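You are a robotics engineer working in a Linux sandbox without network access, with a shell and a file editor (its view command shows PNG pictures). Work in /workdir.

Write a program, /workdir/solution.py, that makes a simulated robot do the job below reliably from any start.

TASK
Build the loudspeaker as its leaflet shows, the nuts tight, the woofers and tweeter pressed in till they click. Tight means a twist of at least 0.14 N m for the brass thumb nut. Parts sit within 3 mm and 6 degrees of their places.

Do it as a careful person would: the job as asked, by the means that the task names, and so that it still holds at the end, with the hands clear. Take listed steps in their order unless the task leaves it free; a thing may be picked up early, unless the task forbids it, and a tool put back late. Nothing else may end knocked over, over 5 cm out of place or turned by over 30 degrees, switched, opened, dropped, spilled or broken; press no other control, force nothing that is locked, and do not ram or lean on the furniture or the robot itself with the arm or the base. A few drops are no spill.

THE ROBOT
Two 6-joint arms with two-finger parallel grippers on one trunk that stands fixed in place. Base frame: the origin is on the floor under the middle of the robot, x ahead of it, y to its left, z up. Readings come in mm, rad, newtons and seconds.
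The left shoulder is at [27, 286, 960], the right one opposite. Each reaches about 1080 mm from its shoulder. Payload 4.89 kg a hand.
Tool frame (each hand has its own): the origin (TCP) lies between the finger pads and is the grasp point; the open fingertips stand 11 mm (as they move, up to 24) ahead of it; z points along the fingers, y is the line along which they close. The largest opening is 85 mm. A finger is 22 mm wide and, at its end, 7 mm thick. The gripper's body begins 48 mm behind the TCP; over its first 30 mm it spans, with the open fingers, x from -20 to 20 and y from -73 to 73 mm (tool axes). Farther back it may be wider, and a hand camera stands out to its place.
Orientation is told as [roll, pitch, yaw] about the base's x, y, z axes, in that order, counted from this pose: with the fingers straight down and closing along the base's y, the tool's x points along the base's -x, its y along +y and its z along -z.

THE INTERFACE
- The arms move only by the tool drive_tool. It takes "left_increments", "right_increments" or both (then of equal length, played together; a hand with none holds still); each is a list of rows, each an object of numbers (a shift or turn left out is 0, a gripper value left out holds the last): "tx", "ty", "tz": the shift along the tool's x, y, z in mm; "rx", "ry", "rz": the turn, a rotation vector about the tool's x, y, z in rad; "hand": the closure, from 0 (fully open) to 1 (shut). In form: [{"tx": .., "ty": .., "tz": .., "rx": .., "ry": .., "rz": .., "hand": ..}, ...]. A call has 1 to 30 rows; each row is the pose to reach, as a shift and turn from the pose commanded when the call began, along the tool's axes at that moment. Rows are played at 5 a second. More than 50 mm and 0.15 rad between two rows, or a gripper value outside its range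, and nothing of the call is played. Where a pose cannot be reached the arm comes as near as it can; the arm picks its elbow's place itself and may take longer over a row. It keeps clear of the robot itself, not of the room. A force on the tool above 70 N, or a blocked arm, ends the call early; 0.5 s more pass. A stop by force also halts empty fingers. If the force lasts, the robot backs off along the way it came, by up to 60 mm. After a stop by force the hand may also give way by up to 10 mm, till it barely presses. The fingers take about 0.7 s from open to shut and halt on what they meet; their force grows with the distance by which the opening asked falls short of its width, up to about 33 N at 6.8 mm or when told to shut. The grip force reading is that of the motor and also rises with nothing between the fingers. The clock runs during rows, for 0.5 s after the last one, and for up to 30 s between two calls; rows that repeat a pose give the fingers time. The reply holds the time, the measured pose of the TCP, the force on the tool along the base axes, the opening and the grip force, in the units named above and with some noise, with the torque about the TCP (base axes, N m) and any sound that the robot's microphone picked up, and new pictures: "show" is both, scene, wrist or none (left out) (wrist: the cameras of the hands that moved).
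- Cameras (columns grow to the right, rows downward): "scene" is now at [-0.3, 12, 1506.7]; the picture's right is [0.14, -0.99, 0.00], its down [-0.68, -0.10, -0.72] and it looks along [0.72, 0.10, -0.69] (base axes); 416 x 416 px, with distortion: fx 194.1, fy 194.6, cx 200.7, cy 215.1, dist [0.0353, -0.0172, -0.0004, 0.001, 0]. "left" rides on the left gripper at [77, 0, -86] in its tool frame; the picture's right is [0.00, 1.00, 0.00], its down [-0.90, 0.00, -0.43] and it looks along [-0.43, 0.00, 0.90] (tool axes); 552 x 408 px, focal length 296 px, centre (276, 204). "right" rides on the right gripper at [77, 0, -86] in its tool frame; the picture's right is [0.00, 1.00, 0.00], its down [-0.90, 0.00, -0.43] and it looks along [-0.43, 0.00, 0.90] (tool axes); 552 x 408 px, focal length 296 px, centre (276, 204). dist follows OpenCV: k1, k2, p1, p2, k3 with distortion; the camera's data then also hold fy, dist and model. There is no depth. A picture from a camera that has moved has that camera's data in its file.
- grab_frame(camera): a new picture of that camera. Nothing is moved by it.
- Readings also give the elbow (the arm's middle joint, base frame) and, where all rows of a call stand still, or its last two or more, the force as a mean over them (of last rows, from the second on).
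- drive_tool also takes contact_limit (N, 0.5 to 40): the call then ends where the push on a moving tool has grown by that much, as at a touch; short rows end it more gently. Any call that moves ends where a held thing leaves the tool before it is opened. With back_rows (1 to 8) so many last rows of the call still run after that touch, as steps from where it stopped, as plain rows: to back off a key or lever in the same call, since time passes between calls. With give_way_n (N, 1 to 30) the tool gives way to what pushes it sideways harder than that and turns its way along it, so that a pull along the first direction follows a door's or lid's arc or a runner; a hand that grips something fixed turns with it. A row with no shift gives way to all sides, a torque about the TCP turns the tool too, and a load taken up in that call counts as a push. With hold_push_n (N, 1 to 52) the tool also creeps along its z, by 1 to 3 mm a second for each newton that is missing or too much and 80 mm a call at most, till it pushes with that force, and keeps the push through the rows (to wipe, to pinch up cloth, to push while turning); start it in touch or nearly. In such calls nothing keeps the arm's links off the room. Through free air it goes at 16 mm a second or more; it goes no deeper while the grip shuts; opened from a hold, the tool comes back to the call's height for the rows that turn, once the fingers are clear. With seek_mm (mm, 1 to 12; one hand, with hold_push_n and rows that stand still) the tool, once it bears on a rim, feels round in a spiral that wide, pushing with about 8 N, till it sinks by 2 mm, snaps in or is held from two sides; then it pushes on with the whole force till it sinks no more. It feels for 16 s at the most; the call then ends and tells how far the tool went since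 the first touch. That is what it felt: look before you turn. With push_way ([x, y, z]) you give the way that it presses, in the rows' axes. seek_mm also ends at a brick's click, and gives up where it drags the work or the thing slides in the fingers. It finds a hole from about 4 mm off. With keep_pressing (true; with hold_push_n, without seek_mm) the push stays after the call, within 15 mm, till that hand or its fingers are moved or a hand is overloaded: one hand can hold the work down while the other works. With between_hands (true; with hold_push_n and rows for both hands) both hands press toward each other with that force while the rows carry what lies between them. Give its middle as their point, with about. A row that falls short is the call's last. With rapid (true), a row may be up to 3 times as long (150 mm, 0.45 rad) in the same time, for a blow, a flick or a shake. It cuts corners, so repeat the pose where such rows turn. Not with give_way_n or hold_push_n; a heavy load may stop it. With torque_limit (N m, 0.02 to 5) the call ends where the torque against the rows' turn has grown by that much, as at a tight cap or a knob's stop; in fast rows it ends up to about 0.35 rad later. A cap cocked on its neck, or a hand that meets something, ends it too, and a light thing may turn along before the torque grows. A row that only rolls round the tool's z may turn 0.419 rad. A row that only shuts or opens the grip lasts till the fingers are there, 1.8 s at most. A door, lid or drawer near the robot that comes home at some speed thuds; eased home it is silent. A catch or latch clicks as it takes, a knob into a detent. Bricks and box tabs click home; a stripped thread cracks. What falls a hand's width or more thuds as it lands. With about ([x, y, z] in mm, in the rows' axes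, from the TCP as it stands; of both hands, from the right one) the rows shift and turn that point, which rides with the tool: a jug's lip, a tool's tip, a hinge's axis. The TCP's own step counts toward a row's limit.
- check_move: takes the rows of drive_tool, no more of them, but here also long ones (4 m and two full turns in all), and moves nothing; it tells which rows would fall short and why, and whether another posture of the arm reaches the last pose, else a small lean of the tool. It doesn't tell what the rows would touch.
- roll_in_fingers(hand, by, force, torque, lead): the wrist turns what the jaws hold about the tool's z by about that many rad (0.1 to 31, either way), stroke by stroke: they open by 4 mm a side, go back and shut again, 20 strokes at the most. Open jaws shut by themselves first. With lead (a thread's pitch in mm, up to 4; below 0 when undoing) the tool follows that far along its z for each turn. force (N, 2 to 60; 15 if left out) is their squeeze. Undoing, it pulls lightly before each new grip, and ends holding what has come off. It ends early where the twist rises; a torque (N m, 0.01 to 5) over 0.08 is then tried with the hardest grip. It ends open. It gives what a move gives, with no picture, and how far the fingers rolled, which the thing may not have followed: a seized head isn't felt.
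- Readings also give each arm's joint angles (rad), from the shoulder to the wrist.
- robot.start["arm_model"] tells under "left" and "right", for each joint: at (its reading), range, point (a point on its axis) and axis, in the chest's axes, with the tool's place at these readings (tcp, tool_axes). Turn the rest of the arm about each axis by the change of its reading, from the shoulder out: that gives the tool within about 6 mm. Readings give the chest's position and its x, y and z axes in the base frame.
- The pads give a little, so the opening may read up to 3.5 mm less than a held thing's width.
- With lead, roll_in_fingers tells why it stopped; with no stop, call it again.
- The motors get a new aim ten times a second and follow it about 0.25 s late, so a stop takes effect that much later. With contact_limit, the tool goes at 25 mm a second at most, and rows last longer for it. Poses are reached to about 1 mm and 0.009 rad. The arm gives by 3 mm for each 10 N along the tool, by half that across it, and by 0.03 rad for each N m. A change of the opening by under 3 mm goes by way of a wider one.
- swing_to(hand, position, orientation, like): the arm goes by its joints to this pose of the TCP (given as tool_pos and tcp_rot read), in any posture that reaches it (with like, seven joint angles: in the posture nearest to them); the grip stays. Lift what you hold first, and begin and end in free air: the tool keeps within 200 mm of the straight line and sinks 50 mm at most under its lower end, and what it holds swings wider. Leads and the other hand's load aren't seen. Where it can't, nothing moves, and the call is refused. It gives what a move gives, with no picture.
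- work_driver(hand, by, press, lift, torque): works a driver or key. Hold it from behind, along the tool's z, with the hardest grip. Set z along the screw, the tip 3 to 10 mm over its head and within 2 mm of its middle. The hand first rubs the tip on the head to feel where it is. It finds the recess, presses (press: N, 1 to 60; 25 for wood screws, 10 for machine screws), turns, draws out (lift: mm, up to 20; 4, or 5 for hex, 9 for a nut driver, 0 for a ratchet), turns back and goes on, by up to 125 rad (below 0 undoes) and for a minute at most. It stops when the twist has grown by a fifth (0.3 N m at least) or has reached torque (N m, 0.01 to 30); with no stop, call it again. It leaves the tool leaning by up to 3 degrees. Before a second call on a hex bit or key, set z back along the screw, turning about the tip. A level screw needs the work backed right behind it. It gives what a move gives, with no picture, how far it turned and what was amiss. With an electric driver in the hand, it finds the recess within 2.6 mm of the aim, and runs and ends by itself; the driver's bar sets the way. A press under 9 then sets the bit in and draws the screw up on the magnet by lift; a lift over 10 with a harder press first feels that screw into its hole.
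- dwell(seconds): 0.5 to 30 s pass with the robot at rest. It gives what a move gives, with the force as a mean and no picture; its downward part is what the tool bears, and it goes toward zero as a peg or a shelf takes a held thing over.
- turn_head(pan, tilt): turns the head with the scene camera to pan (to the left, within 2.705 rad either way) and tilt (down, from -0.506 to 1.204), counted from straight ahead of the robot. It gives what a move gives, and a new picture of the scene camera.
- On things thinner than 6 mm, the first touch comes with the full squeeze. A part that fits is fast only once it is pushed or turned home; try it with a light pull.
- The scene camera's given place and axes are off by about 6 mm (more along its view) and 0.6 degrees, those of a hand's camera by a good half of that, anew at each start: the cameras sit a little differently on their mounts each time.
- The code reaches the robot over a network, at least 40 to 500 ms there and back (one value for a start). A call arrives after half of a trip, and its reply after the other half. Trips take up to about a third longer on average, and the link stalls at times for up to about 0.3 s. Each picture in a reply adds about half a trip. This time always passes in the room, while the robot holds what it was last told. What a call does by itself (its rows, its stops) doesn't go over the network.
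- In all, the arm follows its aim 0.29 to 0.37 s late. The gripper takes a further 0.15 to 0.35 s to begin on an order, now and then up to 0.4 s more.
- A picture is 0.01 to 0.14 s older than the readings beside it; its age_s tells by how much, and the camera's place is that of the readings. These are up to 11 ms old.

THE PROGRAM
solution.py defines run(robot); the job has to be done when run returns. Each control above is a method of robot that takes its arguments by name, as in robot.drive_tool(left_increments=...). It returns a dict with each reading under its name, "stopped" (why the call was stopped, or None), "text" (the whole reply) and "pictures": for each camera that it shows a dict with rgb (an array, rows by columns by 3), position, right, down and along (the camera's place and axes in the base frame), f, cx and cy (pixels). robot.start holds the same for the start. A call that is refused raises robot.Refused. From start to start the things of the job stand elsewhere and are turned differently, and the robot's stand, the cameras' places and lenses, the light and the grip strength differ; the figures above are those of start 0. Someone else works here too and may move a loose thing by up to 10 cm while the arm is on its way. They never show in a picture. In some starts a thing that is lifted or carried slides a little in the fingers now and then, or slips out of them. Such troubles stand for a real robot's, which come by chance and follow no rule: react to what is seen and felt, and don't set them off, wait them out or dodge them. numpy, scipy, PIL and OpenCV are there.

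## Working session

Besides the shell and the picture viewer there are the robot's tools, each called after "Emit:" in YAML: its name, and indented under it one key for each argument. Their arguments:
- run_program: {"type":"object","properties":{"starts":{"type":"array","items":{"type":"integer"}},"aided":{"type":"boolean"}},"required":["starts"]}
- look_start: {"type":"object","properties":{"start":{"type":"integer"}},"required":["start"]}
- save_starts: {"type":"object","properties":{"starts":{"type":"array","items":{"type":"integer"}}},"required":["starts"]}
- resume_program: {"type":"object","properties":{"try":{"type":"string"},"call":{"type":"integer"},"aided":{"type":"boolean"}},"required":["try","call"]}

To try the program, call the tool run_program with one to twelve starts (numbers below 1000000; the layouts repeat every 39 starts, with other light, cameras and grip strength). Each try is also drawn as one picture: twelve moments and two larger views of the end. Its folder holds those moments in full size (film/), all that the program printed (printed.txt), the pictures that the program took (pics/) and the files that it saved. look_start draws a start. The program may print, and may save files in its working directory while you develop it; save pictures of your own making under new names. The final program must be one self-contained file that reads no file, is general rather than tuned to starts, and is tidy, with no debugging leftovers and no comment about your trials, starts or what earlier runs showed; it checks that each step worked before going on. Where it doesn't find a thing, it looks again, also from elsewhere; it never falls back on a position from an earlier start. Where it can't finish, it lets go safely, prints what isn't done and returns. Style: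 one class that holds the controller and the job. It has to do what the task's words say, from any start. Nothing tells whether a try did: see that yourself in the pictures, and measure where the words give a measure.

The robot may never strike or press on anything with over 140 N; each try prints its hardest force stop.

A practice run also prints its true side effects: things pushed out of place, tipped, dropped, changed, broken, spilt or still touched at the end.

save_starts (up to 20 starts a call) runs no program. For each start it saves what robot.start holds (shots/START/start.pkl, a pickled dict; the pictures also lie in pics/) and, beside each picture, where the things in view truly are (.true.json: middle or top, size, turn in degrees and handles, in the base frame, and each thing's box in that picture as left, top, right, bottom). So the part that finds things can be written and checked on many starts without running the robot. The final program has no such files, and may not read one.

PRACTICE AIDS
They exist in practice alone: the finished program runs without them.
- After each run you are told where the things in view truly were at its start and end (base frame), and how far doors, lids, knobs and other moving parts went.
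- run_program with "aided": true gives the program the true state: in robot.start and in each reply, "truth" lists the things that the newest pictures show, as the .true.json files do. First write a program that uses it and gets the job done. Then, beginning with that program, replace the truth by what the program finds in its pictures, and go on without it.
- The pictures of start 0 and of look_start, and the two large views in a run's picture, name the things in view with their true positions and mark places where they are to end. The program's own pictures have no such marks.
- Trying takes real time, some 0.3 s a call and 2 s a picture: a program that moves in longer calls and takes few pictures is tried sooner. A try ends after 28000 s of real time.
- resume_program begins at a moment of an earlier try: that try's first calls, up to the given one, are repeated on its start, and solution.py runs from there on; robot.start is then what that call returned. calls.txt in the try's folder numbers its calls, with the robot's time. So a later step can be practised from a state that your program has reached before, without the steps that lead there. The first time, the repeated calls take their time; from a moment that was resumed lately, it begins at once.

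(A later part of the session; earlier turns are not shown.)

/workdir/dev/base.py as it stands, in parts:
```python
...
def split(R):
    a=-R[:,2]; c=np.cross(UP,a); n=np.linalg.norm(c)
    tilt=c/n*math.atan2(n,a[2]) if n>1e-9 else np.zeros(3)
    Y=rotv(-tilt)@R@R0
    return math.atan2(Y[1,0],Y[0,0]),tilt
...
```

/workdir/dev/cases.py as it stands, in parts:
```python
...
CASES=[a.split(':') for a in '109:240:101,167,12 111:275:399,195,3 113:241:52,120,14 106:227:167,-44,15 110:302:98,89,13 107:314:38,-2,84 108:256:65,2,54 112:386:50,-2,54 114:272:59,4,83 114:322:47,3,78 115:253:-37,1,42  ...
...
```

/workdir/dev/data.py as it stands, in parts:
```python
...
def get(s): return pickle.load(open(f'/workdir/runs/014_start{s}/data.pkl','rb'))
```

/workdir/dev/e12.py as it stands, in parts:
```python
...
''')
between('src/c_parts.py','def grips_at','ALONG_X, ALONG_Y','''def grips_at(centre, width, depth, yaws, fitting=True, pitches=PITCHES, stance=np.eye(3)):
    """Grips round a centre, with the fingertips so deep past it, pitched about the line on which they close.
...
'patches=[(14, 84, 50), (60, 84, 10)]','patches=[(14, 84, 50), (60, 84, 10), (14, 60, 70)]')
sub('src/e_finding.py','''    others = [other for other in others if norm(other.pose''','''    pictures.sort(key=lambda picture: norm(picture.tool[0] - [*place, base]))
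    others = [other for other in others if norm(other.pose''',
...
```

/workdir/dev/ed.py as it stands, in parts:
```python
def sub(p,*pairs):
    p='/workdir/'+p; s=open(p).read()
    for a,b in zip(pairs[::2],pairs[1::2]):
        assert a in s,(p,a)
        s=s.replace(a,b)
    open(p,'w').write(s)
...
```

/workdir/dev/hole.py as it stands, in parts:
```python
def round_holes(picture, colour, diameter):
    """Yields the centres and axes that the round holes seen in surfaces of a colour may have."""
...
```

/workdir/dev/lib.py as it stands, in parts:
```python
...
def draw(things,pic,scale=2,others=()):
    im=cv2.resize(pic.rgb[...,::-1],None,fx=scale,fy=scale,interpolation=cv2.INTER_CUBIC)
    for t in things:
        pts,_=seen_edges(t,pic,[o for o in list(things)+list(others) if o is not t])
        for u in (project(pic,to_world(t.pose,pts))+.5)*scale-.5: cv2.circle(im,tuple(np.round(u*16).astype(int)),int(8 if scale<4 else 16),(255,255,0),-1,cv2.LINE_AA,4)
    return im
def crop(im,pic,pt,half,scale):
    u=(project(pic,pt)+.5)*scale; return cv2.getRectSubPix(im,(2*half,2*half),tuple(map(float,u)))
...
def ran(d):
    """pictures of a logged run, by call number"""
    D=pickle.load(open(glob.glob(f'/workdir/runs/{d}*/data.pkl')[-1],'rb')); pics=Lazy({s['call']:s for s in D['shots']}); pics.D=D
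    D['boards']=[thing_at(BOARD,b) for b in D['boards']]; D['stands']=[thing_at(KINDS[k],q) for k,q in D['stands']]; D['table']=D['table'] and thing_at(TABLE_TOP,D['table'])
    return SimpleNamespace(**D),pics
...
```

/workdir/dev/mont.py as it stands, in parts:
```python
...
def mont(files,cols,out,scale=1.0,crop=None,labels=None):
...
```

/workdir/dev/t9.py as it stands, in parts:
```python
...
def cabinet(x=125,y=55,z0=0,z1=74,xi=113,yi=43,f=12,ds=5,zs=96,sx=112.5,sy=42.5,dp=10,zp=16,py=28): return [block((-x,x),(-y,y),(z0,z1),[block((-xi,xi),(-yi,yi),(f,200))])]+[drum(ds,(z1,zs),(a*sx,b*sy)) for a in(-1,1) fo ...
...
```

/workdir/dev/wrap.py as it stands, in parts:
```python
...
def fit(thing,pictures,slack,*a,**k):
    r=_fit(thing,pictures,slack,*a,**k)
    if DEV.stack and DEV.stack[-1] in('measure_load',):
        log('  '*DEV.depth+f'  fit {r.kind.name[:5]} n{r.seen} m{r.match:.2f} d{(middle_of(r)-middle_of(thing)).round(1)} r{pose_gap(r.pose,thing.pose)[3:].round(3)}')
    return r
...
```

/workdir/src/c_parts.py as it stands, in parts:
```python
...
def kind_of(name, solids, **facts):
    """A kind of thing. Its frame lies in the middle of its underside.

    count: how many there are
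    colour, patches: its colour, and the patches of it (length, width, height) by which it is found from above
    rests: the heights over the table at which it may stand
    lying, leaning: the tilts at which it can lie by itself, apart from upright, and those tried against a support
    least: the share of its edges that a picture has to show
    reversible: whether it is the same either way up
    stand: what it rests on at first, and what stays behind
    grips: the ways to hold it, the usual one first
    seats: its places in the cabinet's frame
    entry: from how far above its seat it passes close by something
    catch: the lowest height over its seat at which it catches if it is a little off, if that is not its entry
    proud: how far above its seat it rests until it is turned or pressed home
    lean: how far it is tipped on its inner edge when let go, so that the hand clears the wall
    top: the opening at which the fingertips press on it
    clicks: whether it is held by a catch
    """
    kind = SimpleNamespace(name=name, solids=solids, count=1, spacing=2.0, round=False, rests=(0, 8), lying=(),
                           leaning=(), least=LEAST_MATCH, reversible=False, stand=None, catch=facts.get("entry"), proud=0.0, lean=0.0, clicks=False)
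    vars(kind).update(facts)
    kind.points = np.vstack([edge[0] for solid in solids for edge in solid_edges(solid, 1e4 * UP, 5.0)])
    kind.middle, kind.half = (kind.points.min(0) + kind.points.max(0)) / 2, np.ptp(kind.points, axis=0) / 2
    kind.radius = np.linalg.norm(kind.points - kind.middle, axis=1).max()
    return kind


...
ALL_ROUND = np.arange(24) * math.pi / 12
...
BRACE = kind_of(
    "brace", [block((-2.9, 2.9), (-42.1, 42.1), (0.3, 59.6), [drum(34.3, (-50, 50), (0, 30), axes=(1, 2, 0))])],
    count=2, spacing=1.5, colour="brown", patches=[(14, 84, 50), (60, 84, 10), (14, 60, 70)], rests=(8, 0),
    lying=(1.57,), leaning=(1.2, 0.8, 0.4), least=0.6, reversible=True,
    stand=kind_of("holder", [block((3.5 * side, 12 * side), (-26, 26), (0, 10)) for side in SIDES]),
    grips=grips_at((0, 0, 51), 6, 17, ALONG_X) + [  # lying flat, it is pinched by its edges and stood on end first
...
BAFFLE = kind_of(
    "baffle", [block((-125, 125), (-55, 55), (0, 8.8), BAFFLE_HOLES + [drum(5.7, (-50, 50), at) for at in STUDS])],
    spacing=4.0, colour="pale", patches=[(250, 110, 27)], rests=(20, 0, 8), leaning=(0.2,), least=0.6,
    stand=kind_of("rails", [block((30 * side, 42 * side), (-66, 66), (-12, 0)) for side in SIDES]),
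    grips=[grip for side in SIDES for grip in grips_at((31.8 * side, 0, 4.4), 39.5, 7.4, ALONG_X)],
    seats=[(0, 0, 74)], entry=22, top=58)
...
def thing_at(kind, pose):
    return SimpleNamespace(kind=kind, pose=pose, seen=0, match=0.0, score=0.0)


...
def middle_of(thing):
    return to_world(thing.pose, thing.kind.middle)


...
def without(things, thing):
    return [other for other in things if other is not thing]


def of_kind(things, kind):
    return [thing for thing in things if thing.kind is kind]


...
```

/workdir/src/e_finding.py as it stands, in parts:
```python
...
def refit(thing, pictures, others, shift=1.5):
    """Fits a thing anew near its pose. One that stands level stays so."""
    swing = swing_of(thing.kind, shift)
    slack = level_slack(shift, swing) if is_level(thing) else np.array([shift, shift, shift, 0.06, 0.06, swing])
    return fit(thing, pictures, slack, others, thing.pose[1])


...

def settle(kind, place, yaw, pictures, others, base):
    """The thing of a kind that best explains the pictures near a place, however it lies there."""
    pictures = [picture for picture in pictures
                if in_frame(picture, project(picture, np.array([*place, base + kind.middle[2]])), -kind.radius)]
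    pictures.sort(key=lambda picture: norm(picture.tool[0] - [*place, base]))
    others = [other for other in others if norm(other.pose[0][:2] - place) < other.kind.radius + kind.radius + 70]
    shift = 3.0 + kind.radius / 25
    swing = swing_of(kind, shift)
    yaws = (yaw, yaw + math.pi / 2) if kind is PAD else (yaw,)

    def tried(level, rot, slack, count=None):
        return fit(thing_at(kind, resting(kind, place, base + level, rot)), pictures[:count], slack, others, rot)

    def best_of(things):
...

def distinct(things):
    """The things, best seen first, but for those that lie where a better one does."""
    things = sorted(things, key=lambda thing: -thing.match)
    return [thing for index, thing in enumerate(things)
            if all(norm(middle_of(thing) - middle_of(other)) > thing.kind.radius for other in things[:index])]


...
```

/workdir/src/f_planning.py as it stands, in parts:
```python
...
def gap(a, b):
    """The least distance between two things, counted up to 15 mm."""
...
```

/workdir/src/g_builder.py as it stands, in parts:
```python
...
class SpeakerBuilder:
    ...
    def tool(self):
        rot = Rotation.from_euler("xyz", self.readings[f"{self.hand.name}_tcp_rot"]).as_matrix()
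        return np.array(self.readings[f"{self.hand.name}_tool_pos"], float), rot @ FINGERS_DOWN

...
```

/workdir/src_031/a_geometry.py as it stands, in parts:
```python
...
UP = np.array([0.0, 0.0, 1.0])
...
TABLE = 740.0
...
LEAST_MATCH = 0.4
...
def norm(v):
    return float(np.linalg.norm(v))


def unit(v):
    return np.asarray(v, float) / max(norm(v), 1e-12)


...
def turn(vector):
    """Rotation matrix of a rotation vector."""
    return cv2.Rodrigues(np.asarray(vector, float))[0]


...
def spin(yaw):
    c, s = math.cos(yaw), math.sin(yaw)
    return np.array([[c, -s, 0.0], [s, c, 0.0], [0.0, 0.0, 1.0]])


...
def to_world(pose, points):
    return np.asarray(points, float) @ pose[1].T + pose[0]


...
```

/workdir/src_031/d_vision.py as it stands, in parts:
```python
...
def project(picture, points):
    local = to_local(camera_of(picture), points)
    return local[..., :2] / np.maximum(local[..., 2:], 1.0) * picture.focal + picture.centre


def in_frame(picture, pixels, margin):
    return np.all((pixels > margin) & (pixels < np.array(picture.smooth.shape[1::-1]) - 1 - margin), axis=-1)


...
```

```bash
cd /workdir; tail -c +29001 src/g_builder*
```

```text
, top_tool(part, upright(self.tool[1]))
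        above, near = (shifted(on_top, rise * UP) for rise in (max(9.0, self.tool[0][2] - on_top[0][2]), 8.0))
        self.move(above, exact=True)
        if abs(self.width - opening) > 2:
            self.set_width(opening)
        self.feel(shifted(on_top, -7 * UP), 1.5, 1.5, via=route(self.hand, above, near, 4.0))
        return on_top

    def press_home(self, part):
        """Presses on a part with both fingertips until it is down, and until its catch has taken if it has one."""
        for force in (11, 14, 18, 24):
            on_top = self.touch_top(part)
            proud = self.tool[0][2] - on_top[0][2]
            if proud < -3:
                break
            if self.sounds[-1:] == ["snap"] if part.kind.clicks else proud < 2.8:
                return
            self.play([{}] * 10, hold_push_n=force)
        raise RuntimeError(f"the {part.kind.name} does not go home")

    def view_inside(self, part):
        """A part in the cabinet as it is seen from above, near the pose that it is thought to have."""
        self.set_width(OPEN)
        pictures = [self.peek(compose((self.cabinet.pose[0] + 90 * UP, upright(self.tool[1])), PAST))]
        others = [self.cabinet] + [other for other in self.fitted() if norm(other.pose[0] - part.pose[0]) > 30]
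        found = refit(part, pictures, others, 3.0)
        if found.match < 0.5:
            found = refit(part, self.look(middle_of(part), 230, lean=0.1), others, 5.0)
        if found.match < LEAST_MATCH:
            raise RuntimeError(f"the {part.kind.name} is not seen near its place")
        return found

    def square(self, pad, side):
        """Pushes a pad that lies askew against the cabinet's end wall, which turns it straight."""
        self.use_for(pad.pose[0])
        starts = [compose(self.cabinet.pose, (np.array([28 * side, 0, FLOOR + 9 + tip_length(0)]), spin(yaw) @ FINGERS_DOWN))
                  for yaw in ALONG_Y]
        start = min(starts, key=lambda tool: strain(self.hand, tool))
        self.set_width(0)
        self.travel(backed_off(start, HOVER))
        self.close_in(start, "damping pad")
        self.feel(shifted(start, self.cabinet.pose[1] @ (24 * side, 0, 0)), 1.5, 1.5)
        self.move(start)
        self.withdraw(60)
        pad.pose = compose(self.cabinet.pose, flat_pose(87 * side, 0, FLOOR))

    def adjust(self, seat, pad=None):
        """Brings a pad that lies in the cabinet to its place."""
        for attempt in range(12):
            pad = self.view_inside(pad or seated(PAD, self.cabinet, seat))
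            error = pose_gap(seated(PAD, self.cabinet, seat).pose, pad.pose)
            askew = abs(wrap(error[5], math.pi)) > 0.075
            if askew and norm(error[:3]) < 5:
                self.square(pad, np.sign(seat[0]))
            elif norm(error[:3]) > min(1.2 + 0.2 * attempt, 2.4):
                self.drag(pad, 1.15 * error[:3])
            else:
                return
        raise RuntimeError("the damping pad does not come to lie in its place")

    def fit_next(self, kind):
        """Fits one part of a kind, and checks that it sits as it should."""
        for pad, seat in itertools.product(of_kind(self.loose, PAD), self.empty_seats(PAD)):
            if kind is PAD and self.on_floor(pad) and to_local(self.cabinet.pose, pad.pose[0]) @ np.multiply(seat, (1, 0, 0)) > 0:
                self.loose = without(self.loose, pad)
                self.adjust(seat, thing_at(PAD, flat_pose(*pad.pose[0][:2], TABLE + FLOOR, yaw_of(pad.pose[1]))))
                self.filled.append((kind, seat))
                return
        if self.cabinet.kind is CABINET and not seats_in_reach(self.hands, self.cabinet):
            self.place_cabinet()
        seat = self.fetch(kind)
        self.sounds = []
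        self.insert(seat)
        self.release(7.0 if kind.lean else 10.0)
        if kind is NUT:
            self.tighten(seat)
        if kind is not PAD:
            self.withdraw(kind.grips[0].depth + 18)
            self.press_home(seated(kind, self.cabinet, seat))
        self.withdraw(max(kind.entry, 25))
        if kind is BAFFLE:
            self.cabinet.kind = CLOSED_CABINET
        if kind is PAD:
            self.adjust(seat)
        if kind is CROSSOVER:
            found = self.view_inside(seated(kind, self.cabinet, seat))
            if norm(found.pose[0] - seated(kind, self.cabinet, seat).pose[0]) > 3:
                raise RuntimeError("the crossover board does not sit on its pins")
        self.filled.append((kind, seat))

    def free_hand(self):
        """Takes the hand up out of the work, and sets down what it holds."""
        if not self.load:
            self.set_width(self.width + 8)
        if self.headroom(self.tool) < 0:
            self.withdraw(min(70.0, 10 - self.headroom(self.tool)))
        if self.load:
            self.set_down()

    def recover(self):
        """Frees the hand after a setback, and looks at the place where it happened."""
        place = np.append(self.tool[0][:2], TABLE + 20)
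        self.free_hand()
        pictures = self.look(place, 340)
        self.track_cabinet(pictures)
        self.take_stock(pictures, place, 270)

    def persist(self, step, *arguments):
        """Does a step, trying anew after each of the first few setbacks."""
        for attempt in range(6):
            try:
                if attempt:
                    self.recover()
                return step(*arguments)
            except RuntimeError as setback:
                print(f"Setback: {setback}.")
        raise RuntimeError("too many setbacks")

    def build(self):
        try:
            self.get_bearings()
            self.persist(self.place_cabinet)
            for kind in LEAFLET_ORDER:
                for seat in PAD.seats if kind is BAFFLE else ():
                    self.persist(self.adjust, seat)
                while self.empty_seats(kind):
                    self.persist(self.fit_next, kind)
            print("The loudspeaker is built.")
        except RuntimeError as failure:
            undone = [f"{len(self.empty_seats(kind))} x {kind.name}" for kind in LEAFLET_ORDER if self.empty_seats(kind)]
            print(f"Gave up: {failure}. Not fitted: {', '.join(undone)}.")
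        for step in (self.free_hand, self.park):
            try:
                step()
            except RuntimeError as failure:
                print(f"Could not clear the hand: {failure}.")


def run(robot):
    SpeakerBuilder(robot).build()
```

```bash
cd /workdir; cat dev/hole.py; echo ------; cat dev/cases.py; echo ------; cat dev/lib.py; echo -----; cat dev/wrap.py; echo ----; cat dev/ed.py; ls dev; cat dev/show2.py; cat dev/drops.py; cat dev/odd.py; cat dev/ends.py; cat dev/l.sh; cat dev/resume.py
```

```text
def round_holes(picture, colour, diameter):
    """Yields the centres and axes that the round holes seen in surfaces of a colour may have."""
    edges = cv2.Canny(np.uint8(np.clip(75 * np.log(picture.smooth / 10 + 1), 0, 255)), 14, 30, L2gradient=True)
    alike, camera = likeness(picture, colour), camera_of(picture)
    outlines, nesting = cv2.findContours(cv2.dilate(edges, np.ones((3, 3))), cv2.RETR_CCOMP, cv2.CHAIN_APPROX_NONE)
    for outline, links in zip(outlines, nesting[0]):
        hull = cv2.convexHull(outline)[:, 0].astype(float)
        outward = hull - hull.mean(0)
        if links[3] >= 0 or len(hull) < 12 or sample(alike, (hull + 0.15 * outward)[None]).mean() < 0.5:
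            continue
        hull -= 1.2 * outward / np.linalg.norm(outward, axis=1, keepdims=True)
        x, y = ((hull - picture.centre) / picture.focal).T
        a, b, c, d, e, f = np.linalg.svd(np.column_stack([x * x, y * y, x ** 0, 2 * x * y, 2 * x, 2 * y]))[2][-1]
        cone = np.array([[a, d, e], [d, b, f], [e, f, c]])
        (low, mid, high), axes = np.linalg.eigh(-cone * np.sign(np.linalg.det(cone)))
        axes = camera[1] @ axes * np.sign(axes[2, 0])
        for side in SIDES if mid > 0 else ():
            along, across = math.sqrt((mid - low) / (high - low)), side * math.sqrt((high - mid) / (high - low))
            yield (camera[0] + diameter / 2 / math.sqrt(-low * high) * axes @ (high * along, 0, low * across),
                   axes @ (along, 0, across))
------
from lib import *
exec(open('hole.py').read())
CASES=[a.split(':') for a in '109:240:101,167,12 111:275:399,195,3 113:241:52,120,14 106:227:167,-44,15 110:302:98,89,13 107:314:38,-2,84 108:256:65,2,54 112:386:50,-2,54 114:272:59,4,83 114:322:47,3,78 115:253:-37,1,42 107:676:77,-81,52 110:419:241,-20,50 111:342:51,-94,42 112:1823:36,-94,73 113:564:194,-39,54 114:670:1,-131,4 105:373:105,-49,79'.split()]
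if __name__=='__main__':
  for i,(r,c,pt) in enumerate(CASES):
    D,P=ran('034_start'+r); pt=np.array(pt.split(','),float); kind,dia=(BRACE,34.3) if i<11 else (BAFFLE,32.7); o=[]
    for k in [k for k in P if k>int(c)][:2]:
        p=P[k]; w=to_world(p.cabinet.pose,pt); H=list(round_holes(p,kind.colour,dia)); H2=[h for h in H if TABLE-25<h[0][2]<TABLE+130]
        b=sorted(H2,key=lambda h:norm(h[0]-w))[:2]
        o.append(f'{len(H)//2},{len(H2)//2} '+' '.join(f'{norm(h[0]-w):.0f}/{math.degrees(math.acos(abs(h[1][2]))):.0f}' for h in b))
    print(r,c,kind.name,' | '.join(o))
------
import sys,time,glob,pickle,copy; sys.path.insert(0,'/workdir/dev')
for f in sorted(glob.glob('/workdir/src/*.py')): exec(compile(open(f).read(),f,'exec'))
from data import *; from mont import mont
np.set_printoptions(precision=2,suppress=True,linewidth=200)
NAME={'speaker cabinet':CABINET,'front baffle':BAFFLE,'cabinet brace':BRACE,'damping pad':PAD,'crossover board':CROSSOVER,'woofer':WOOFER,'tweeter':TWEETER,'brass thumb nut':NUT,'speaker parts board':BOARD,'speaker panel board':BOARD}
def mkhands(wall=flat_pose(0,2000,0)): return [hand_of('left',1,wall),hand_of('right',-1,wall)]
def mkpic(p,hands):
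    h=p['hand']; rd=p['rd']; tool=(np.array(rd[h+'_tool_pos'],float),Rotation.from_euler('xyz',rd[h+'_tcp_rot']).as_matrix()@FINGERS_DOWN)
    q=picture_of(p,hands[h=='right'],tool,rd[h+'_grip_width']); q.rgb=p['rgb']; q.tag=p.get('tag'); return q
def truth_things(P):
    T=[]
    for p in P:
        for t in p['truth']:
            if t['name'] not in NAME: continue
            k=NAME[t['name']]; c=np.array(t['centre'],float)
            if any(u.kind is k and norm(u.c-c)<8 for u in T): continue
            T.append(SimpleNamespace(kind=k,c=c,tilt=t['tilt'],t=t,pose=(c-k.middle,spin(math.radians(t['yaw'])))))
    return T
def draw(things,pic,scale=2,others=()):
    im=cv2.resize(pic.rgb[...,::-1],None,fx=scale,fy=scale,interpolation=cv2.INTER_CUBIC)
    for t in things:
        pts,_=seen_edges(t,pic,[o for o in list(things)+list(others) if o is not t])
        for u in (project(pic,to_world(t.pose,pts))+.5)*scale-.5: cv2.circle(im,tuple(np.round(u*16).astype(int)),int(8 if scale<4 else 16),(255,255,0),-1,cv2.LINE_AA,4)
    return im
def crop(im,pic,pt,half,scale):
    u=(project(pic,pt)+.5)*scale; return cv2.getRectSubPix(im,(2*half,2*half),tuple(map(float,u)))
def loaded(s):
    cal=pickle.load(open('/workdir/dev/cal.pk','rb')); P=get(s); hands=mkhands()
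    for h in hands: h.mount=cal[s][0][h.name]
    pics=[mkpic(p,hands) for p in P]
    for h in hands: h.grey=table_grey([p for p in pics if p.hand is h][:6])
    return P,pics
KINDS={k.name:k for k in (*LEAFLET_ORDER,BRACE.stand,BAFFLE.stand)}
class Lazy(dict):
    def __getitem__(self,k):
        s=dict.__getitem__(self,k); D=self.D
        p=picture_of(s['shot'],D['hands'][s['hand']=='right'],s['tool'],s['width']); p.rgb=s['shot']['rgb']; p.truth=s['truth']; p.where=s['where']; p.call=s['call']; p.width=s['width']
        p.cabinet=s['cabinet'] and thing_at(CLOSED_CABINET if s['cabinet'][1] else CABINET,s['cabinet'][0])
        p.fitted=[seated(KINDS[k],p.cabinet,z) for k,z in s['filled']]; p.loose=[thing_at(KINDS[k],q) for k,q in s['loose']]
        p.held=s['load'] and thing_at(KINDS[s['load'][0]],compose(s['tool'],inverse(s['load'][1])))
        if p.held: blank_out(p.clear,p,points_of(p.held))
        return p
    def items(self): return ((k,self[k]) for k in self)
    def near(self,c): return min(self,key=lambda k:abs(k-c))
@functools.lru_cache(2)
def ran(d):
    """pictures of a logged run, by call number"""
    D=pickle.load(open(glob.glob(f'/workdir/runs/{d}*/data.pkl')[-1],'rb')); pics=Lazy({s['call']:s for s in D['shots']}); pics.D=D
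    D['boards']=[thing_at(BOARD,b) for b in D['boards']]; D['stands']=[thing_at(KINDS[k],q) for k,q in D['stands']]; D['table']=D['table'] and thing_at(TABLE_TOP,D['table'])
    return SimpleNamespace(**D),pics
def report(t,T):
    u=min([u for u in T if u.kind is t.kind],key=lambda u:norm(u.c-middle_of(t)),default=None)
    if u is None: return f"{t.kind.name[:3]} ?? m{t.match:.2f}",9
    e=norm((u.c-middle_of(t))[:2 if t.kind is BOARD else 3]); ti=math.degrees(tilt_of(t.pose[1])); dy=0 if t.kind.round else math.degrees(wrap(yaw_of(t.pose[1])-yaw_of(u.pose[1]),math.pi))
    bad=e>2.5 or abs(ti-u.tilt)>6 or abs(dy)>4
    return f"{'**' if bad else ''}{t.kind.name[:3]} m{t.match:.2f}"+(f" e{e:.1f} T{ti:.0f}/{u.tilt} y{dy:.0f}" if bad or u.tilt else ''),bad
def builder(run,call):
    """a SpeakerBuilder with the beliefs at a picture"""
    D,P=ran(run); p=P[call]; s=SpeakerBuilder.__new__(SpeakerBuilder); rec=[r for r in D.shots if r['call']==call][0]
    s.hands=D.hands; s.hand=p.hand; s.table=D.table; s.boards=D.boards; s.stands=D.stands; s.cabinet=p.cabinet; s.loose=p.loose
    s.filled=[(KINDS[k],[x for x in KINDS[k].seats if tuple(x)==tuple(z)][0]) for k,z in rec['filled']]
    s.load=rec['load'] and SimpleNamespace(kind=KINDS[rec['load'][0]],hold=rec['load'][1],width=rec['load'][2])
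    s.readings={p.hand.name+'_tool_pos':p.tool[0],p.hand.name+'_tcp_rot':Rotation.from_matrix(p.tool[1]@FINGERS_DOWN).as_euler('xyz'),p.hand.name+'_grip_width':p.width}
    return s,P
def desc(t): return f"{t.kind.name[:5]}{middle_of(t).round(1)} y{math.degrees(yaw_of(t.pose[1])):.1f} T{math.degrees(tilt_of(t.pose[1])):.1f} m{t.match:.2f}"
-----


# ================================================================ dev logging (not in the final file)
import pickle, time, traceback
np.set_printoptions(precision=2, suppress=True, linewidth=200)
NAME={'speaker cabinet':CABINET,'front baffle':BAFFLE,'cabinet brace':BRACE,'damping pad':PAD,'crossover board':CROSSOVER,'woofer':WOOFER,'tweeter':TWEETER,'brass thumb nut':NUT,'speaker parts board':BOARD,'speaker panel board':BOARD}
LOG=open('log.txt','w')
def log(*a): print(*a,file=LOG,flush=True)
def desc(t): return f"{t.kind.name[:5]}{middle_of(t).round(1)} y{math.degrees(yaw_of(t.pose[1])):.1f} T{math.degrees(tilt_of(t.pose[1])):.1f} m{t.match:.2f}"
def short(a):
    if isinstance(a,SimpleNamespace) and hasattr(a,'pose'): return desc(a)
    if isinstance(a,SimpleNamespace): return getattr(a,'name','..')
    if isinstance(a,tuple) and len(a)==2 and getattr(a[1],'shape',0)==(3,3): return f"{a[0].round(1)} y{math.degrees(yaw_of(a[1]@FINGERS_DOWN)):.0f} T{math.degrees(tilt_of(a[1]@FINGERS_DOWN)):.0f}"
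    if isinstance(a,(list,tuple)) and a and isinstance(a[0],SimpleNamespace): return '['+' '.join(short(x) for x in a[:2])+']'
    if callable(a): return ''
    return str(a)[:60]
class Dev(SpeakerBuilder):
    hs=[]; depth=0; calls=0; shots=None; truth=()
    def command(s,control,**kw):
        def wrapped(**kw):
            r=control(**kw); s.calls+=1; s.last=r
            if 'truth' in r and r.get('pictures'): s.truth=r['truth']
            heard=re.findall('heard: (.*)',r['text'])
            soft='as much as was asked' in str(r.get('stopped'))
            if soft and s.stack[-1]=='lower': s.hs.append(r[s.hand.name+'_tool_pos'][2])
            if (r.get('stopped') and not soft) or heard: log('  '*s.depth,f'#{s.calls} STOP',str(r.get('stopped'))[:110],heard or '',r.get(s.hand.name+'_tool_pos'),r.get(s.hand.name+'_force'),'w',r.get(s.hand.name+'_grip_width'))
            if 'lead' in kw: log('  '*s.depth,f'#{s.calls} ROLL',r[s.hand.name+'_tool_pos'],' '.join(l for l in r['text'].split('\n') if not re.match(r'(left|right|chest|head|t:)',l))[:400])
            return r
        return super().command(wrapped,**kw)
    armed=None; drops={}; dropped=()
    def insert(s,seat):
        key=(s.load.kind.name,tuple(seat))
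        if s.dropped.count(key)<s.drops.get(key[0],0): s.dropped+=(key,); s.armed=RNG.random()
        try: return super().insert(seat)
        finally: s.armed=None
    def play(s,rows,**o):
        if s.armed is not None:
            k=int(s.armed*len(rows)); s.armed=None; rows=[dict(r) for r in (rows+rows[-1:]*4)[:k+4]]; load=s.load; s.load=None
            for r in rows[k:]: r['hand']=max(0,1-(load.width+25)/85)
            super().play(rows); super().play([{}]*3); s.set_width(0); log(f'#{s.calls} !! DROPPED {load.kind.name} row {k}',s.tool[0])
            raise RuntimeError('dropped on purpose')
        return super().play(rows,**o)
    def search(s,kind):
        s.searches=getattr(s,'searches',0)+1
        if s.drops and s.searches>2: raise RuntimeError('not searched')
        return super().search(kind)
    skip=()
    def persist(s,step,*a):
        if a and getattr(a[0],'name',None) in s.skip: s.filled.append((a[0],s.empty_seats(a[0])[0])); s.ghosts=getattr(s,'ghosts',[])+of_kind(s.loose,a[0]); s.loose=[t for t in s.loose if t.kind is not a[0]]; s.stands+=s.ghosts; s.ghosts=[]; return
        if a and step==s.adjust and 'damping pad' in s.skip: return
        try: return super().persist(step,*a)
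        except RuntimeError:
            if not s.drops or not a or a[0] is BAFFLE: raise
            log('!! SKIPPED',short(a[0])); s.free_hand()
            if hasattr(a[0],'seats'):
                s.filled.append((a[0],s.empty_seats(a[0])[0])); s.lost=1
                if s.missing(a[0])<0: s.loose=without(s.loose,of_kind(s.loose,a[0])[0])
    def shoot(s):
        p=super().shoot(); p.call=s.calls
        if s.shots is None: s.shots=[]
        shot=s.last['pictures'][s.hand.name]
        s.shots.append(dict(call=s.calls,shot={k:shot[k] for k in('rgb','f','cx','cy')},hand=s.hand.name,tool=p.tool,width=s.width,truth=s.truth,where=list(s.stack),
            load=s.load and (s.load.kind.name,s.load.hold,s.load.width),cabinet=s.cabinet and (s.cabinet.pose,s.cabinet.kind is CLOSED_CABINET),filled=[(k.name,z) for k,z in s.filled],loose=[(t.kind.name,t.pose) for t in s.loose]))
        return p
    def tr(s,t):
        k=CABINET if t.kind is CLOSED_CABINET else t.kind
        c=[u for u in s.truth if NAME.get(u['name']) is k]
        if not c: return ''
        u=min(c,key=lambda u:norm(u['centre']-middle_of(t)))
        return f" ERR{(middle_of(t)-u['centre']).round(1)} y{wrap(math.degrees(yaw_of(t.pose[1]))-u['yaw'],180)*(not k.round):.1f} T{u['tilt']}"
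    def after(s,name,res,a):
        if name=='get_bearings':
            log('mounts',*[h.mount*[1,1,1,1e3,1e3,1e3] for h in s.hands])
            for t in [s.table,s.cabinet,*s.boards,*s.loose]: log('   ',desc(t))
        if name=='recover' and s.truth and s.dropped:
            k=[k for k in LEAFLET_ORDER if k.name==s.dropped[-1][0]][0]
            return 'TRUE '+' '.join(f"{to_local(s.cabinet.pose,u['centre']).round()}T{u['tilt']}" for u in s.truth if NAME.get(u['name']) is k)
        if name=='inspect': return desc(res[0])+s.tr(res[0])
        if name=='track_cabinet': return desc(s.cabinet)+s.tr(s.cabinet)
        if name=='measure_load': t=s.carried(s.tool); return desc(t)+s.tr(t)
        if name=='pick': return f'{res} {s.hand.name} w{s.width} '+short(s.tool)
        if name=='lower': m=f'{res} stops {(np.array(s.hs)-a[0][0][2]).round(1)} end {((s.tool[0]-a[0][0])@s.cabinet.pose[1]).round(1)}'; s.hs.clear(); return m
        if name=='view_inside':
            if not res: return 'NONE'
            want=seated(res.kind,s.cabinet,min(res.kind.seats,key=lambda z:norm(to_world(s.cabinet.pose,z)-res.pose[0])))
            return f'{res.kind.name[:5]} m{res.match:.2f} off{((res.pose[0]-want.pose[0])@s.cabinet.pose[1]).round(1)} y{math.degrees(wrap(yaw_of(res.pose[1])-yaw_of(want.pose[1]))):.1f} vs truth'+s.tr(want)
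        if name=='touch_top': return f'proud {s.tool[0][2]-res[0][2]:.1f}'
        if name=='take_stock': return ' '.join('missing '+f'{k.name}{s.missing(k)}' for k in LEAFLET_ORDER if s.missing(k))
    def follow(s,poses,exact=False):
        try: return super().follow(poses,exact)
        except RuntimeError as e:
            if 'get where' in str(e): log('FOLLOW',short(poses[0]),short(poses[-1]),short(s.tool),len(poses),' | '.join(l for l in s.last['text'].split('\n') if not re.match('chest|head|'+without(s.hands,s.hand)[0].name+'_(f|g|t)',l))[:900])
            raise
def traced(name):
    f=getattr(Dev,name)
    def g(s,*a,**k):
        t0=time.process_time(); quiet=name in('make_room','track_cabinet','measure_load','take_stock','lower','inspect','view_inside','touch_top')
        if not quiet: log('  '*s.depth+f"#{s.calls} t{s.readings['t']:.0f} {name}",*[short(x) for x in a])
        s.depth+=1; s.stack.append(name)
        try: r=f(s,*a,**k)
        except RuntimeError as e:
            log('  '*s.depth+f'#{s.calls} !! {name}: {e}'); raise
        finally: s.depth-=1; s.stack.pop()
        m=s.after(name,r,a)
        if m: log('  '*s.depth+f"#{s.calls} {name} -> {m} ({time.process_time()-t0:.1f}s)")
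        return r
    setattr(Dev,name,g)
for _n in 'get_bearings survey take_stock search inspect track_cabinet measure_load pick lower set_down place_cabinet slide_cabinet insert tighten press_home fit_next recover make_room view_inside touch_top adjust drag square'.split():
    if hasattr(Dev,_n): traced(_n)
_fit=fit
def fit(thing,pictures,slack,*a,**k):
    r=_fit(thing,pictures,slack,*a,**k)
    if DEV.stack and DEV.stack[-1] in('measure_load',):
        log('  '*DEV.depth+f'  fit {r.kind.name[:5]} n{r.seen} m{r.match:.2f} d{(middle_of(r)-middle_of(thing)).round(1)} r{pose_gap(r.pose,thing.pose)[3:].round(3)}')
    return r
_plan_slide=plan_slide
def plan_slide(*a):
    t0=time.process_time(); r=_plan_slide(*a); log('  plan_slide',r and (r.shift,r.swing,r.hand.name,[desc(t) for t in r.blocking]),round(time.process_time()-t0,1)); return r
SNAP=SNAPS=None
def restore(d,S):
    K={k.name:k for k in (*LEAFLET_ORDER,BRACE.stand,BAFFLE.stand)}
    d.hands=S['hands']; d.hand=d.hands[S['hand']=='right']; d.table=thing_at(TABLE_TOP,S['table']); d.facing=yaw_of(S['table'][1]); d.calls=S['call']
    d.boards=[thing_at(BOARD,b) for b in S['boards']]; d.stands=[thing_at(K[k],q) for k,q in S['stands']]
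    d.cabinet=thing_at(CLOSED_CABINET if S['cabinet'][1] else CABINET,S['cabinet'][0]); d.loose=[thing_at(K[k],q) for k,q in S['loose']]
    d.filled=[(K[k],[x for x in K[k].seats if tuple(x)==tuple(z)][0]) for k,z in S['filled']]
    d.command(d.robot.dwell,seconds=0.5)
    if S['load']: d.load=SimpleNamespace(kind=K[S['load'][0]],hold=S['load'][1],width=S['load'][2],taken_at=d.tool,stance=np.eye(3))
def run(robot):
    global DEV,SNAP
    if SNAPS: SNAP=min(SNAPS,key=lambda S:norm(S['tool'][0]-robot.start[S['hand']+'_tool_pos']))
    if SNAP: robot.start.setdefault('head pan, tilt',[0,0])
    global RNG; RNG=np.random.default_rng(int(1000*sum(robot.start.get('left_joint angles',[1]))+robot.start['left_tool_pos'][0]*10)%10000)
    DEV=d=Dev(robot); d.stack=['']; t0=time.time()
    try:
        if SNAP: restore(d,SNAP); snippet(d)
        else: d.build()
    except Exception: print("CRASH", traceback.format_exc().splitlines()[-1]); log(traceback.format_exc())
    log('END calls',d.calls,'t',d.readings['t'],'real',round(time.time()-t0),'cpu',round(time.process_time()))
    pickle.dump(dict(shots=d.shots,hands=d.hands,table=d.table and d.table.pose,boards=[b.pose for b in d.boards],stands=[(t.kind.name,t.pose) for t in d.stands]),open('data.pkl','wb'))
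----
def sub(p,*pairs):
    p='/workdir/'+p; s=open(p).read()
    for a,b in zip(pairs[::2],pairs[1::2]):
        assert a in s,(p,a)
        s=s.replace(a,b)
    open(p,'w').write(s)
def between(p,a,b,new):
    p='/workdir/'+p; s=open(p).read(); i=s.index(a); j=s.index(b,i+1) if b else len(s)
    open(p,'w').write(s[:i]+new+s[j:])
ba.py
base.py
build.sh
cal.pk
cases.py
collect.py
data.py
drops.py
e1.py
e10.py
e11.py
e12.py
e2.py
e3.py
e4.py
e5.py
e6.py
e7.py
e8.py
e9.py
ed.py
ends.py
ends2.py
hole.py
l.sh
lib.py
lib0.py
mont.py
odd.py
rect.py
resume.py
s1.py
s2.py
s3.py
s4.py
shapes0.py
show.py
show2.py
t1.py
t10.py
t11.py
t12.py
t13.py
t2.py
t20.py
t21.py
t22.py
t23.py
t24.py
t25.py
t26.py
t27.py
t28.py
t29.py
t3.py
t30.py
t31.py
t32.py
t33.py
t34.py
t4.py
t5.py
t6.py
t7.py
t8.py
t9.py
tab.py
top.py
wrap.py
x.py
from lib import *
# show2.py run:call:x,y,z ... : crops round a place in the cabinet's frame
ims=[];lab=[]
for a in sys.argv[1:]:
    r,c,pt=a.split(':'); D,P=ran('034_start'+r if len(r)==3 else r); c=int(c); pt=np.array(pt.split(','),float)
    for k in [k for k in P if k>c][:2]:
        p=P[k]; im=draw(p.loose,p,2); ims.append(crop(im,p,to_world(p.cabinet.pose,pt),135,2)); lab.append(f'{r} {k}')
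mont(ims,6,'/workdir/v/a.png',labels=lab)
# drops.py <run>: what followed each drop, one line each
import sys,glob,re
for f in sorted(glob.glob(f'/workdir/runs/{sys.argv[1]}*/log.txt')):
    print('==',f.split('/')[-2]); cur=None; out=[]
    for l in open(f):
        l=re.sub(r'\s+',' ',l.strip()); c=(re.search(r'#(\d+)',l) or [0,''])[1]
        if m:=re.search(r'DROPPED (\w+)',l): cur=[f'#{c} {m[1][:5]}']; out.append(cur); seen=0; continue
        if not cur: continue
        if m:=re.search(r'recover -> TRUE (.*) \(',l):
            if not seen: cur.append(re.sub(r'\. ?',' ',m[1]).replace('[ ','[').replace(' ]',']')); seen=1
        elif m:=re.search(r'!! (fit_next|adjust|recover): (.*)',l):
            k={'no way':'NOGRIP','not where':'LOST','to be seen':'UNSEEN','into its seat':'NOSEAT','slipped':'slip','searched':'','purpose':'','met some':'MET','did not close':'CLOSE','get where':'ARM','not seen near':'PADUNSEEN','come to lie':'PADOFF'}
            t=next((v for a,v in k.items() if a in m[2]),m[2])
            if t and t+'*'!=cur[-1]: cur.append(t) if t!=cur[-1] else cur.__setitem__(-1,t+'*')
        elif 'SKIPPED' in l: cur.append('SKIP')
        elif 'lower -> True' in l: cur.append('ok@'+c)
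    for o in out:
        if len(sys.argv)<3 or len([x for x in o if x.isupper() or '*' in x]): print('  ',' '.join(o)[:200])
# odd.py <run prefix>: the noteworthy lines of the logs
import sys,glob,re,numpy as np
num=lambda s:np.array(s.split(),float)
for f in sorted(glob.glob(f'/workdir/runs/{sys.argv[1]}*/log.txt')):
    L=open(f).read().split('\n'); print('==',f.split('/')[-2],L[-2]); last=''; kind=''; st=[]; seen=set()
    for l in L:
        l=l.strip(); o=None
        if m:=re.search(r'fit_next (\w+)$|fit_next (\w+) \w+$',l): kind=(m[1] or m[2])[:3]
        if '!!' in l:
            k=l.split(': ')[-1]
            if k!=last and k not in seen: o=l
            if 'no way' in k or 'no room' in k: seen.add(k)
            last=k
        elif 'FOLLOW' in l or 'Traceback' in l or 'Error' in l: o=l
        elif 'STOP' in l and 'torque asked' not in l and "['snap']" not in l: o=re.sub('; the commanded.*?one','',l)
        elif m:=re.search(r'(inspect|measure_load|track_cabinet) ->.*ERR\[(.*?)\] y(\S+)',l):
            if np.abs(num(m[2])).max()>1.8 and np.abs(num(m[2])).max()<40: o=l
        elif m:=re.search(r'lower -> (\w+) stops \[(.*?)\]',l): st.append(f'{kind}{len(m[2].split())}'+('' if m[1]=='True' else 'F'))
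        elif m:=re.search(r'proud (\S+)',l):
            if abs(float(m[1]))>1.6: o=l+' '+kind
        elif m:=re.search(r'view_inside -> (NONE|\w+ m(\S+))',l):
            if m[1]=='NONE' or float(m[2])<.55: o=l
        if '!!' not in l and 'pick ->' in l: last=''
        if o: print('  ',re.sub(r' \(\d+\.\ds\)','',o)[:170])
    print('  ',' '.join(st))
import sys,glob,re,numpy as np,collections
R=collections.defaultdict(list)
for a in sys.argv[1:]:
  for f in sorted(glob.glob(f'/workdir/runs/{a}*/log.txt')):
    for l in open(f):
        l=l.strip()
        if m:=re.search(r'fit_next (\w+)$|fit_next (\w+) \w+$',l): kind=(m[1] or m[2])[:3]
        if m:=re.search(r'lower -> True stops \[(.*?)\] end \[(.*?)\]',l):
            st=np.array(m[1].split(),float); e=np.array(m[2].split(),float); R[kind].append((len(st),*e))
for k,v in R.items():
    v=np.array(v); print(k,len(v),'n',np.percentile(v[:,0],[50,90,100]),'xy mean',v[:,1:3].mean(0).round(1),'sd',v[:,1:3].std(0).round(1),'z',np.sort(v[:,3])[[0,1,len(v)//2,-4,-3,-2,-1]])
#!/bin/bash
# l.sh <run> [from call] [lines]: the log, short
f=$(ls -d /workdir/runs/$1*/log.txt | tail -1)
awk -v a=${2:-0} '{if (match($0,/#[0-9]+/)) n=substr($0,RSTART+1,RLENGTH-1)+0; if (n>=a) print}' $f | grep -v -E ' fit |take_stock|track_cabinet|!! fit_next|recover' | sed -E 's/ +/ /g; s/ \([0-9.]+s\)//; s/ t[0-9]+ / /' | cut -c1-150 | head -${3:-40}
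# resume.py <run>:<call of a picture> ... [snippet.py]: solution.py that goes on from one of these pictures' states
from lib import *
import subprocess,base64
SS=[]
for a in sys.argv[1:]:
    if ':' not in a: continue
    run,call=a.split(':'); D=pickle.load(open(glob.glob(f'/workdir/runs/{run}*/data.pkl')[-1],'rb'))
    s=dict([s for s in D['shots'] if s['call']==int(call)][0]); s.pop('shot'); s.pop('truth')
    SS.append(dict(s,hands=D['hands'],table=D['table'],boards=D['boards'],stands=D['stands']))
subprocess.run(['/workdir/dev/build.sh'])
body=open(sys.argv[-1]).read() if ':' not in sys.argv[-1] else 'def snippet(s):\n    s.get_bearings=lambda:None\n    if s.filled: s.place_cabinet=lambda:None\n    s.build()\n'
open('/workdir/solution.py','a').write(f'''
import base64
SNAPS=pickle.loads(base64.b64decode({base64.b64encode(pickle.dumps(SS))!r}))
{body}''')
```

```bash
cd /workdir; cat > dev/e13.py <<'EOF'
from ed import *
hole=open('/workdir/dev/hole.py').read()
sub('src/e_finding.py','def distinct(things):',hole+'''

def find_by_hole(kind, pictures, known):
    """The plates of a kind that the pictures show by the round hole in their middle, however they lean."""
    on_edge = np.roll(np.eye(3), 2 - kind.half.argmin(), axis=0)  # turns the hole's axis to z
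    seeds, found = [], []
    for picture in pictures:
        for centre, axis in round_holes(picture, kind.colour, kind.hole):
            if TABLE - 25 < centre[2] < TABLE + 130 and all(norm(centre - middle_of(thing)) > 18 for thing in of_kind(known, kind)):
                seeds.append((centre, axis * np.sign(axis[2]), picture))
    for centre, axis, picture in seeds[:12]:
        near = [picture] + [other for other in pictures_of(centre, without(pictures, picture), 20)][:1]
        plane = turn(unit(np.cross(UP, axis)) * math.acos(axis[2]))
        rots = [plane @ spin(yaw) @ on_edge for yaw in ALL_ROUND[:12]]
        trials = [fit(thing_at(kind, (centre - rot @ kind.middle, rot)), near, [5, 5, 5, 0.11, 0.11, 0.11], known) for rot in rots]
        found += sorted(trials, key=lambda thing: -thing.score)[:2]
    found.sort(key=lambda thing: -thing.score)
    return [refit(refit(thing, pictures, known, 3.0), pictures, known) for thing in found[:4]]


def distinct(things):''',
'''    pictures = [picture for picture in pictures
                if in_frame(picture, project(picture, np.array([*place, base + kind.middle[2]])), -kind.radius)]
    pictures.sort(key=lambda picture: norm(picture.tool[0] - [*place, base]))
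''','''    pictures = pictures_of(np.array([*place, base + kind.middle[2]]), pictures, -kind.radius)
''',
'def settle(kind','''def pictures_of(point, pictures, margin):
    """The pictures that have a point in their frame, the nearest first."""
    return sorted((picture for picture in pictures if in_frame(picture, project(picture, point), margin)),
                  key=lambda picture: norm(picture.tool[0] - point))


def settle(kind''')
sub('src/c_parts.py','''    reversible: whether it is the same either way up
''','''    reversible: whether it is the same either way up
    hole: the diameter of the hole in its middle, if it is a plate
''','''leaning=(), least=LEAST_MATCH, reversible=False, stand=None, catch=facts.get("entry"), proud=0.0, lean=0.0, clicks=False)''',
'''leaning=(), least=LEAST_MATCH, reversible=False, hole=None, stand=None,
                           catch=facts.get("entry"), proud=0.0, lean=0.0, clicks=False)''',
'least=0.6, reversible=True,','least=0.6, reversible=True, hole=34.3,',
'leaning=(0.2,), least=0.6,','leaning=(0.2,), least=0.6, hole=32.7,')
EOF
cp -r src src_034; cd dev; python e13.py; cat > t35.py <<'EOF'
from lib import *
from cases import CASES
ims=[];lab=[]
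for i,(r,c,pt) in enumerate(CASES):
    if len(sys.argv)>1 and str(i) not in sys.argv[1:]: continue
    D,P=ran('034_start'+r); pt=np.array(pt.split(','),float); kind=BRACE if i<11 else BAFFLE
    pics=[P[k] for k in [k for k in P if k>int(c)][:2]]; p=pics[0]; w=to_world(p.cabinet.pose,pt)
    known=[p.cabinet,*p.fitted,*p.loose,*D.stands]; t0=time.time()
    F=find_by_hole(kind,pics,known)
    print(i,r,c,kind.name,f'{time.time()-t0:.1f}s',' | '.join(f'e{norm(middle_of(t)-w):.1f} m{t.match:.2f} s{t.score:.0f} g{min(gap(t,o) for o in known):.1f}' for t in F),flush=True)
    for q in pics: ims.append(crop(draw(sorted(F,key=lambda t:-t.score)[:1],q,2,known),q,w,135,2)); lab.append(f'{i} {r}')
mont(ims,8,'/workdir/v/a.png',labels=lab)
EOF
OMP_NUM_THREADS=1 timeout 550 python t35.py
```

```text
0 109 240 brace 5.1s e2.0 m0.69 s425 g-0.7 | e2.0 m0.69 s425 g-0.7 | e2.1 m0.69 s425 g-0.7 | e2.0 m0.69 s425 g-0.7
1 111 275 brace 4.1s e3.4 m0.81 s485 g15.0 | e3.4 m0.81 s485 g15.0 | e3.4 m0.81 s485 g15.0 | e3.4 m0.81 s487 g15.0
2 113 241 brace 4.7s e1.3 m0.75 s501 g1.1 | e1.3 m0.75 s501 g1.1 | e1.3 m0.75 s500 g1.1 | e1.2 m0.75 s500 g1.1
3 106 227 brace 4.8s e1.4 m0.67 s405 g0.6 | e1.4 m0.67 s405 g0.6 | e1.4 m0.67 s404 g0.6 | e1.2 m0.67 s401 g0.7
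4 110 302 brace 4.1s e0.9 m0.74 s551 g1.0 | e0.9 m0.74 s553 g1.0 | e0.9 m0.74 s552 g1.0 | e0.9 m0.74 s550 g1.0
5 107 314 brace 0.1s 
6 108 256 brace 2.5s e0.6 m0.80 s622 g0.7 | e0.6 m0.81 s624 g0.7 | e11.3 m0.46 s152 g-5.7 | e10.0 m0.41 s103 g-5.3
7 112 386 brace 3.8s e0.6 m0.78 s493 g0.6 | e0.6 m0.79 s502 g0.6 | e0.6 m0.78 s492 g0.6 | e0.6 m0.79 s502 g0.6
8 114 272 brace 0.1s 
9 114 322 brace 4.2s e0.8 m0.66 s447 g0.5 | e0.9 m0.66 s446 g0.3 | e1.0 m0.66 s448 g0.2 | e0.9 m0.66 s448 g0.3
10 115 253 brace 0.1s 
11 107 676 baffle 10.9s e1.1 m0.69 s1175 g0.2 | e1.2 m0.69 s1177 g0.3 | e209.9 m0.44 s424 g15.0 | e232.3 m0.36 s182 g15.0
12 110 419 baffle 12.2s e1.3 m0.82 s1386 g1.1 | e312.9 m0.40 s350 g15.0 | e330.8 m0.40 s345 g15.0 | e333.4 m0.40 s334 g15.0
13 111 342 baffle 11.2s e202.2 m0.45 s483 g15.0 | e91.7 m0.36 s180 g15.0 | e204.0 m0.44 s451 g15.0 | e198.4 m0.44 s451 g15.0
14 112 1823 baffle 6.9s e0.4 m0.88 s1699 g0.7 | e0.4 m0.87 s1704 g0.7 | e0.4 m0.87 s1698 g0.7 | e0.4 m0.88 s1703 g0.7
15 113 564 baffle 6.4s e0.5 m0.83 s1337 g0.3 | e542.2 m0.44 s413 g15.0 | e462.3 m0.42 s321 g15.0 | e540.7 m0.41 s338 g15.0
16 114 670 baffle 11.8s e1.0 m0.79 s1447 g7.8 | e1.0 m0.79 s1446 g7.7 | e111.0 m0.37 s229 g15.0 | e136.7 m0.33 s114 g15.0
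17 105 373 baffle 4.6s e1.1 m0.86 s1508 g1.1 | e1.1 m0.86 s1507 g1.1 | e1.7 m0.80 s1352 g1.7 | e1.1 m0.86 s1508 g1.1
```

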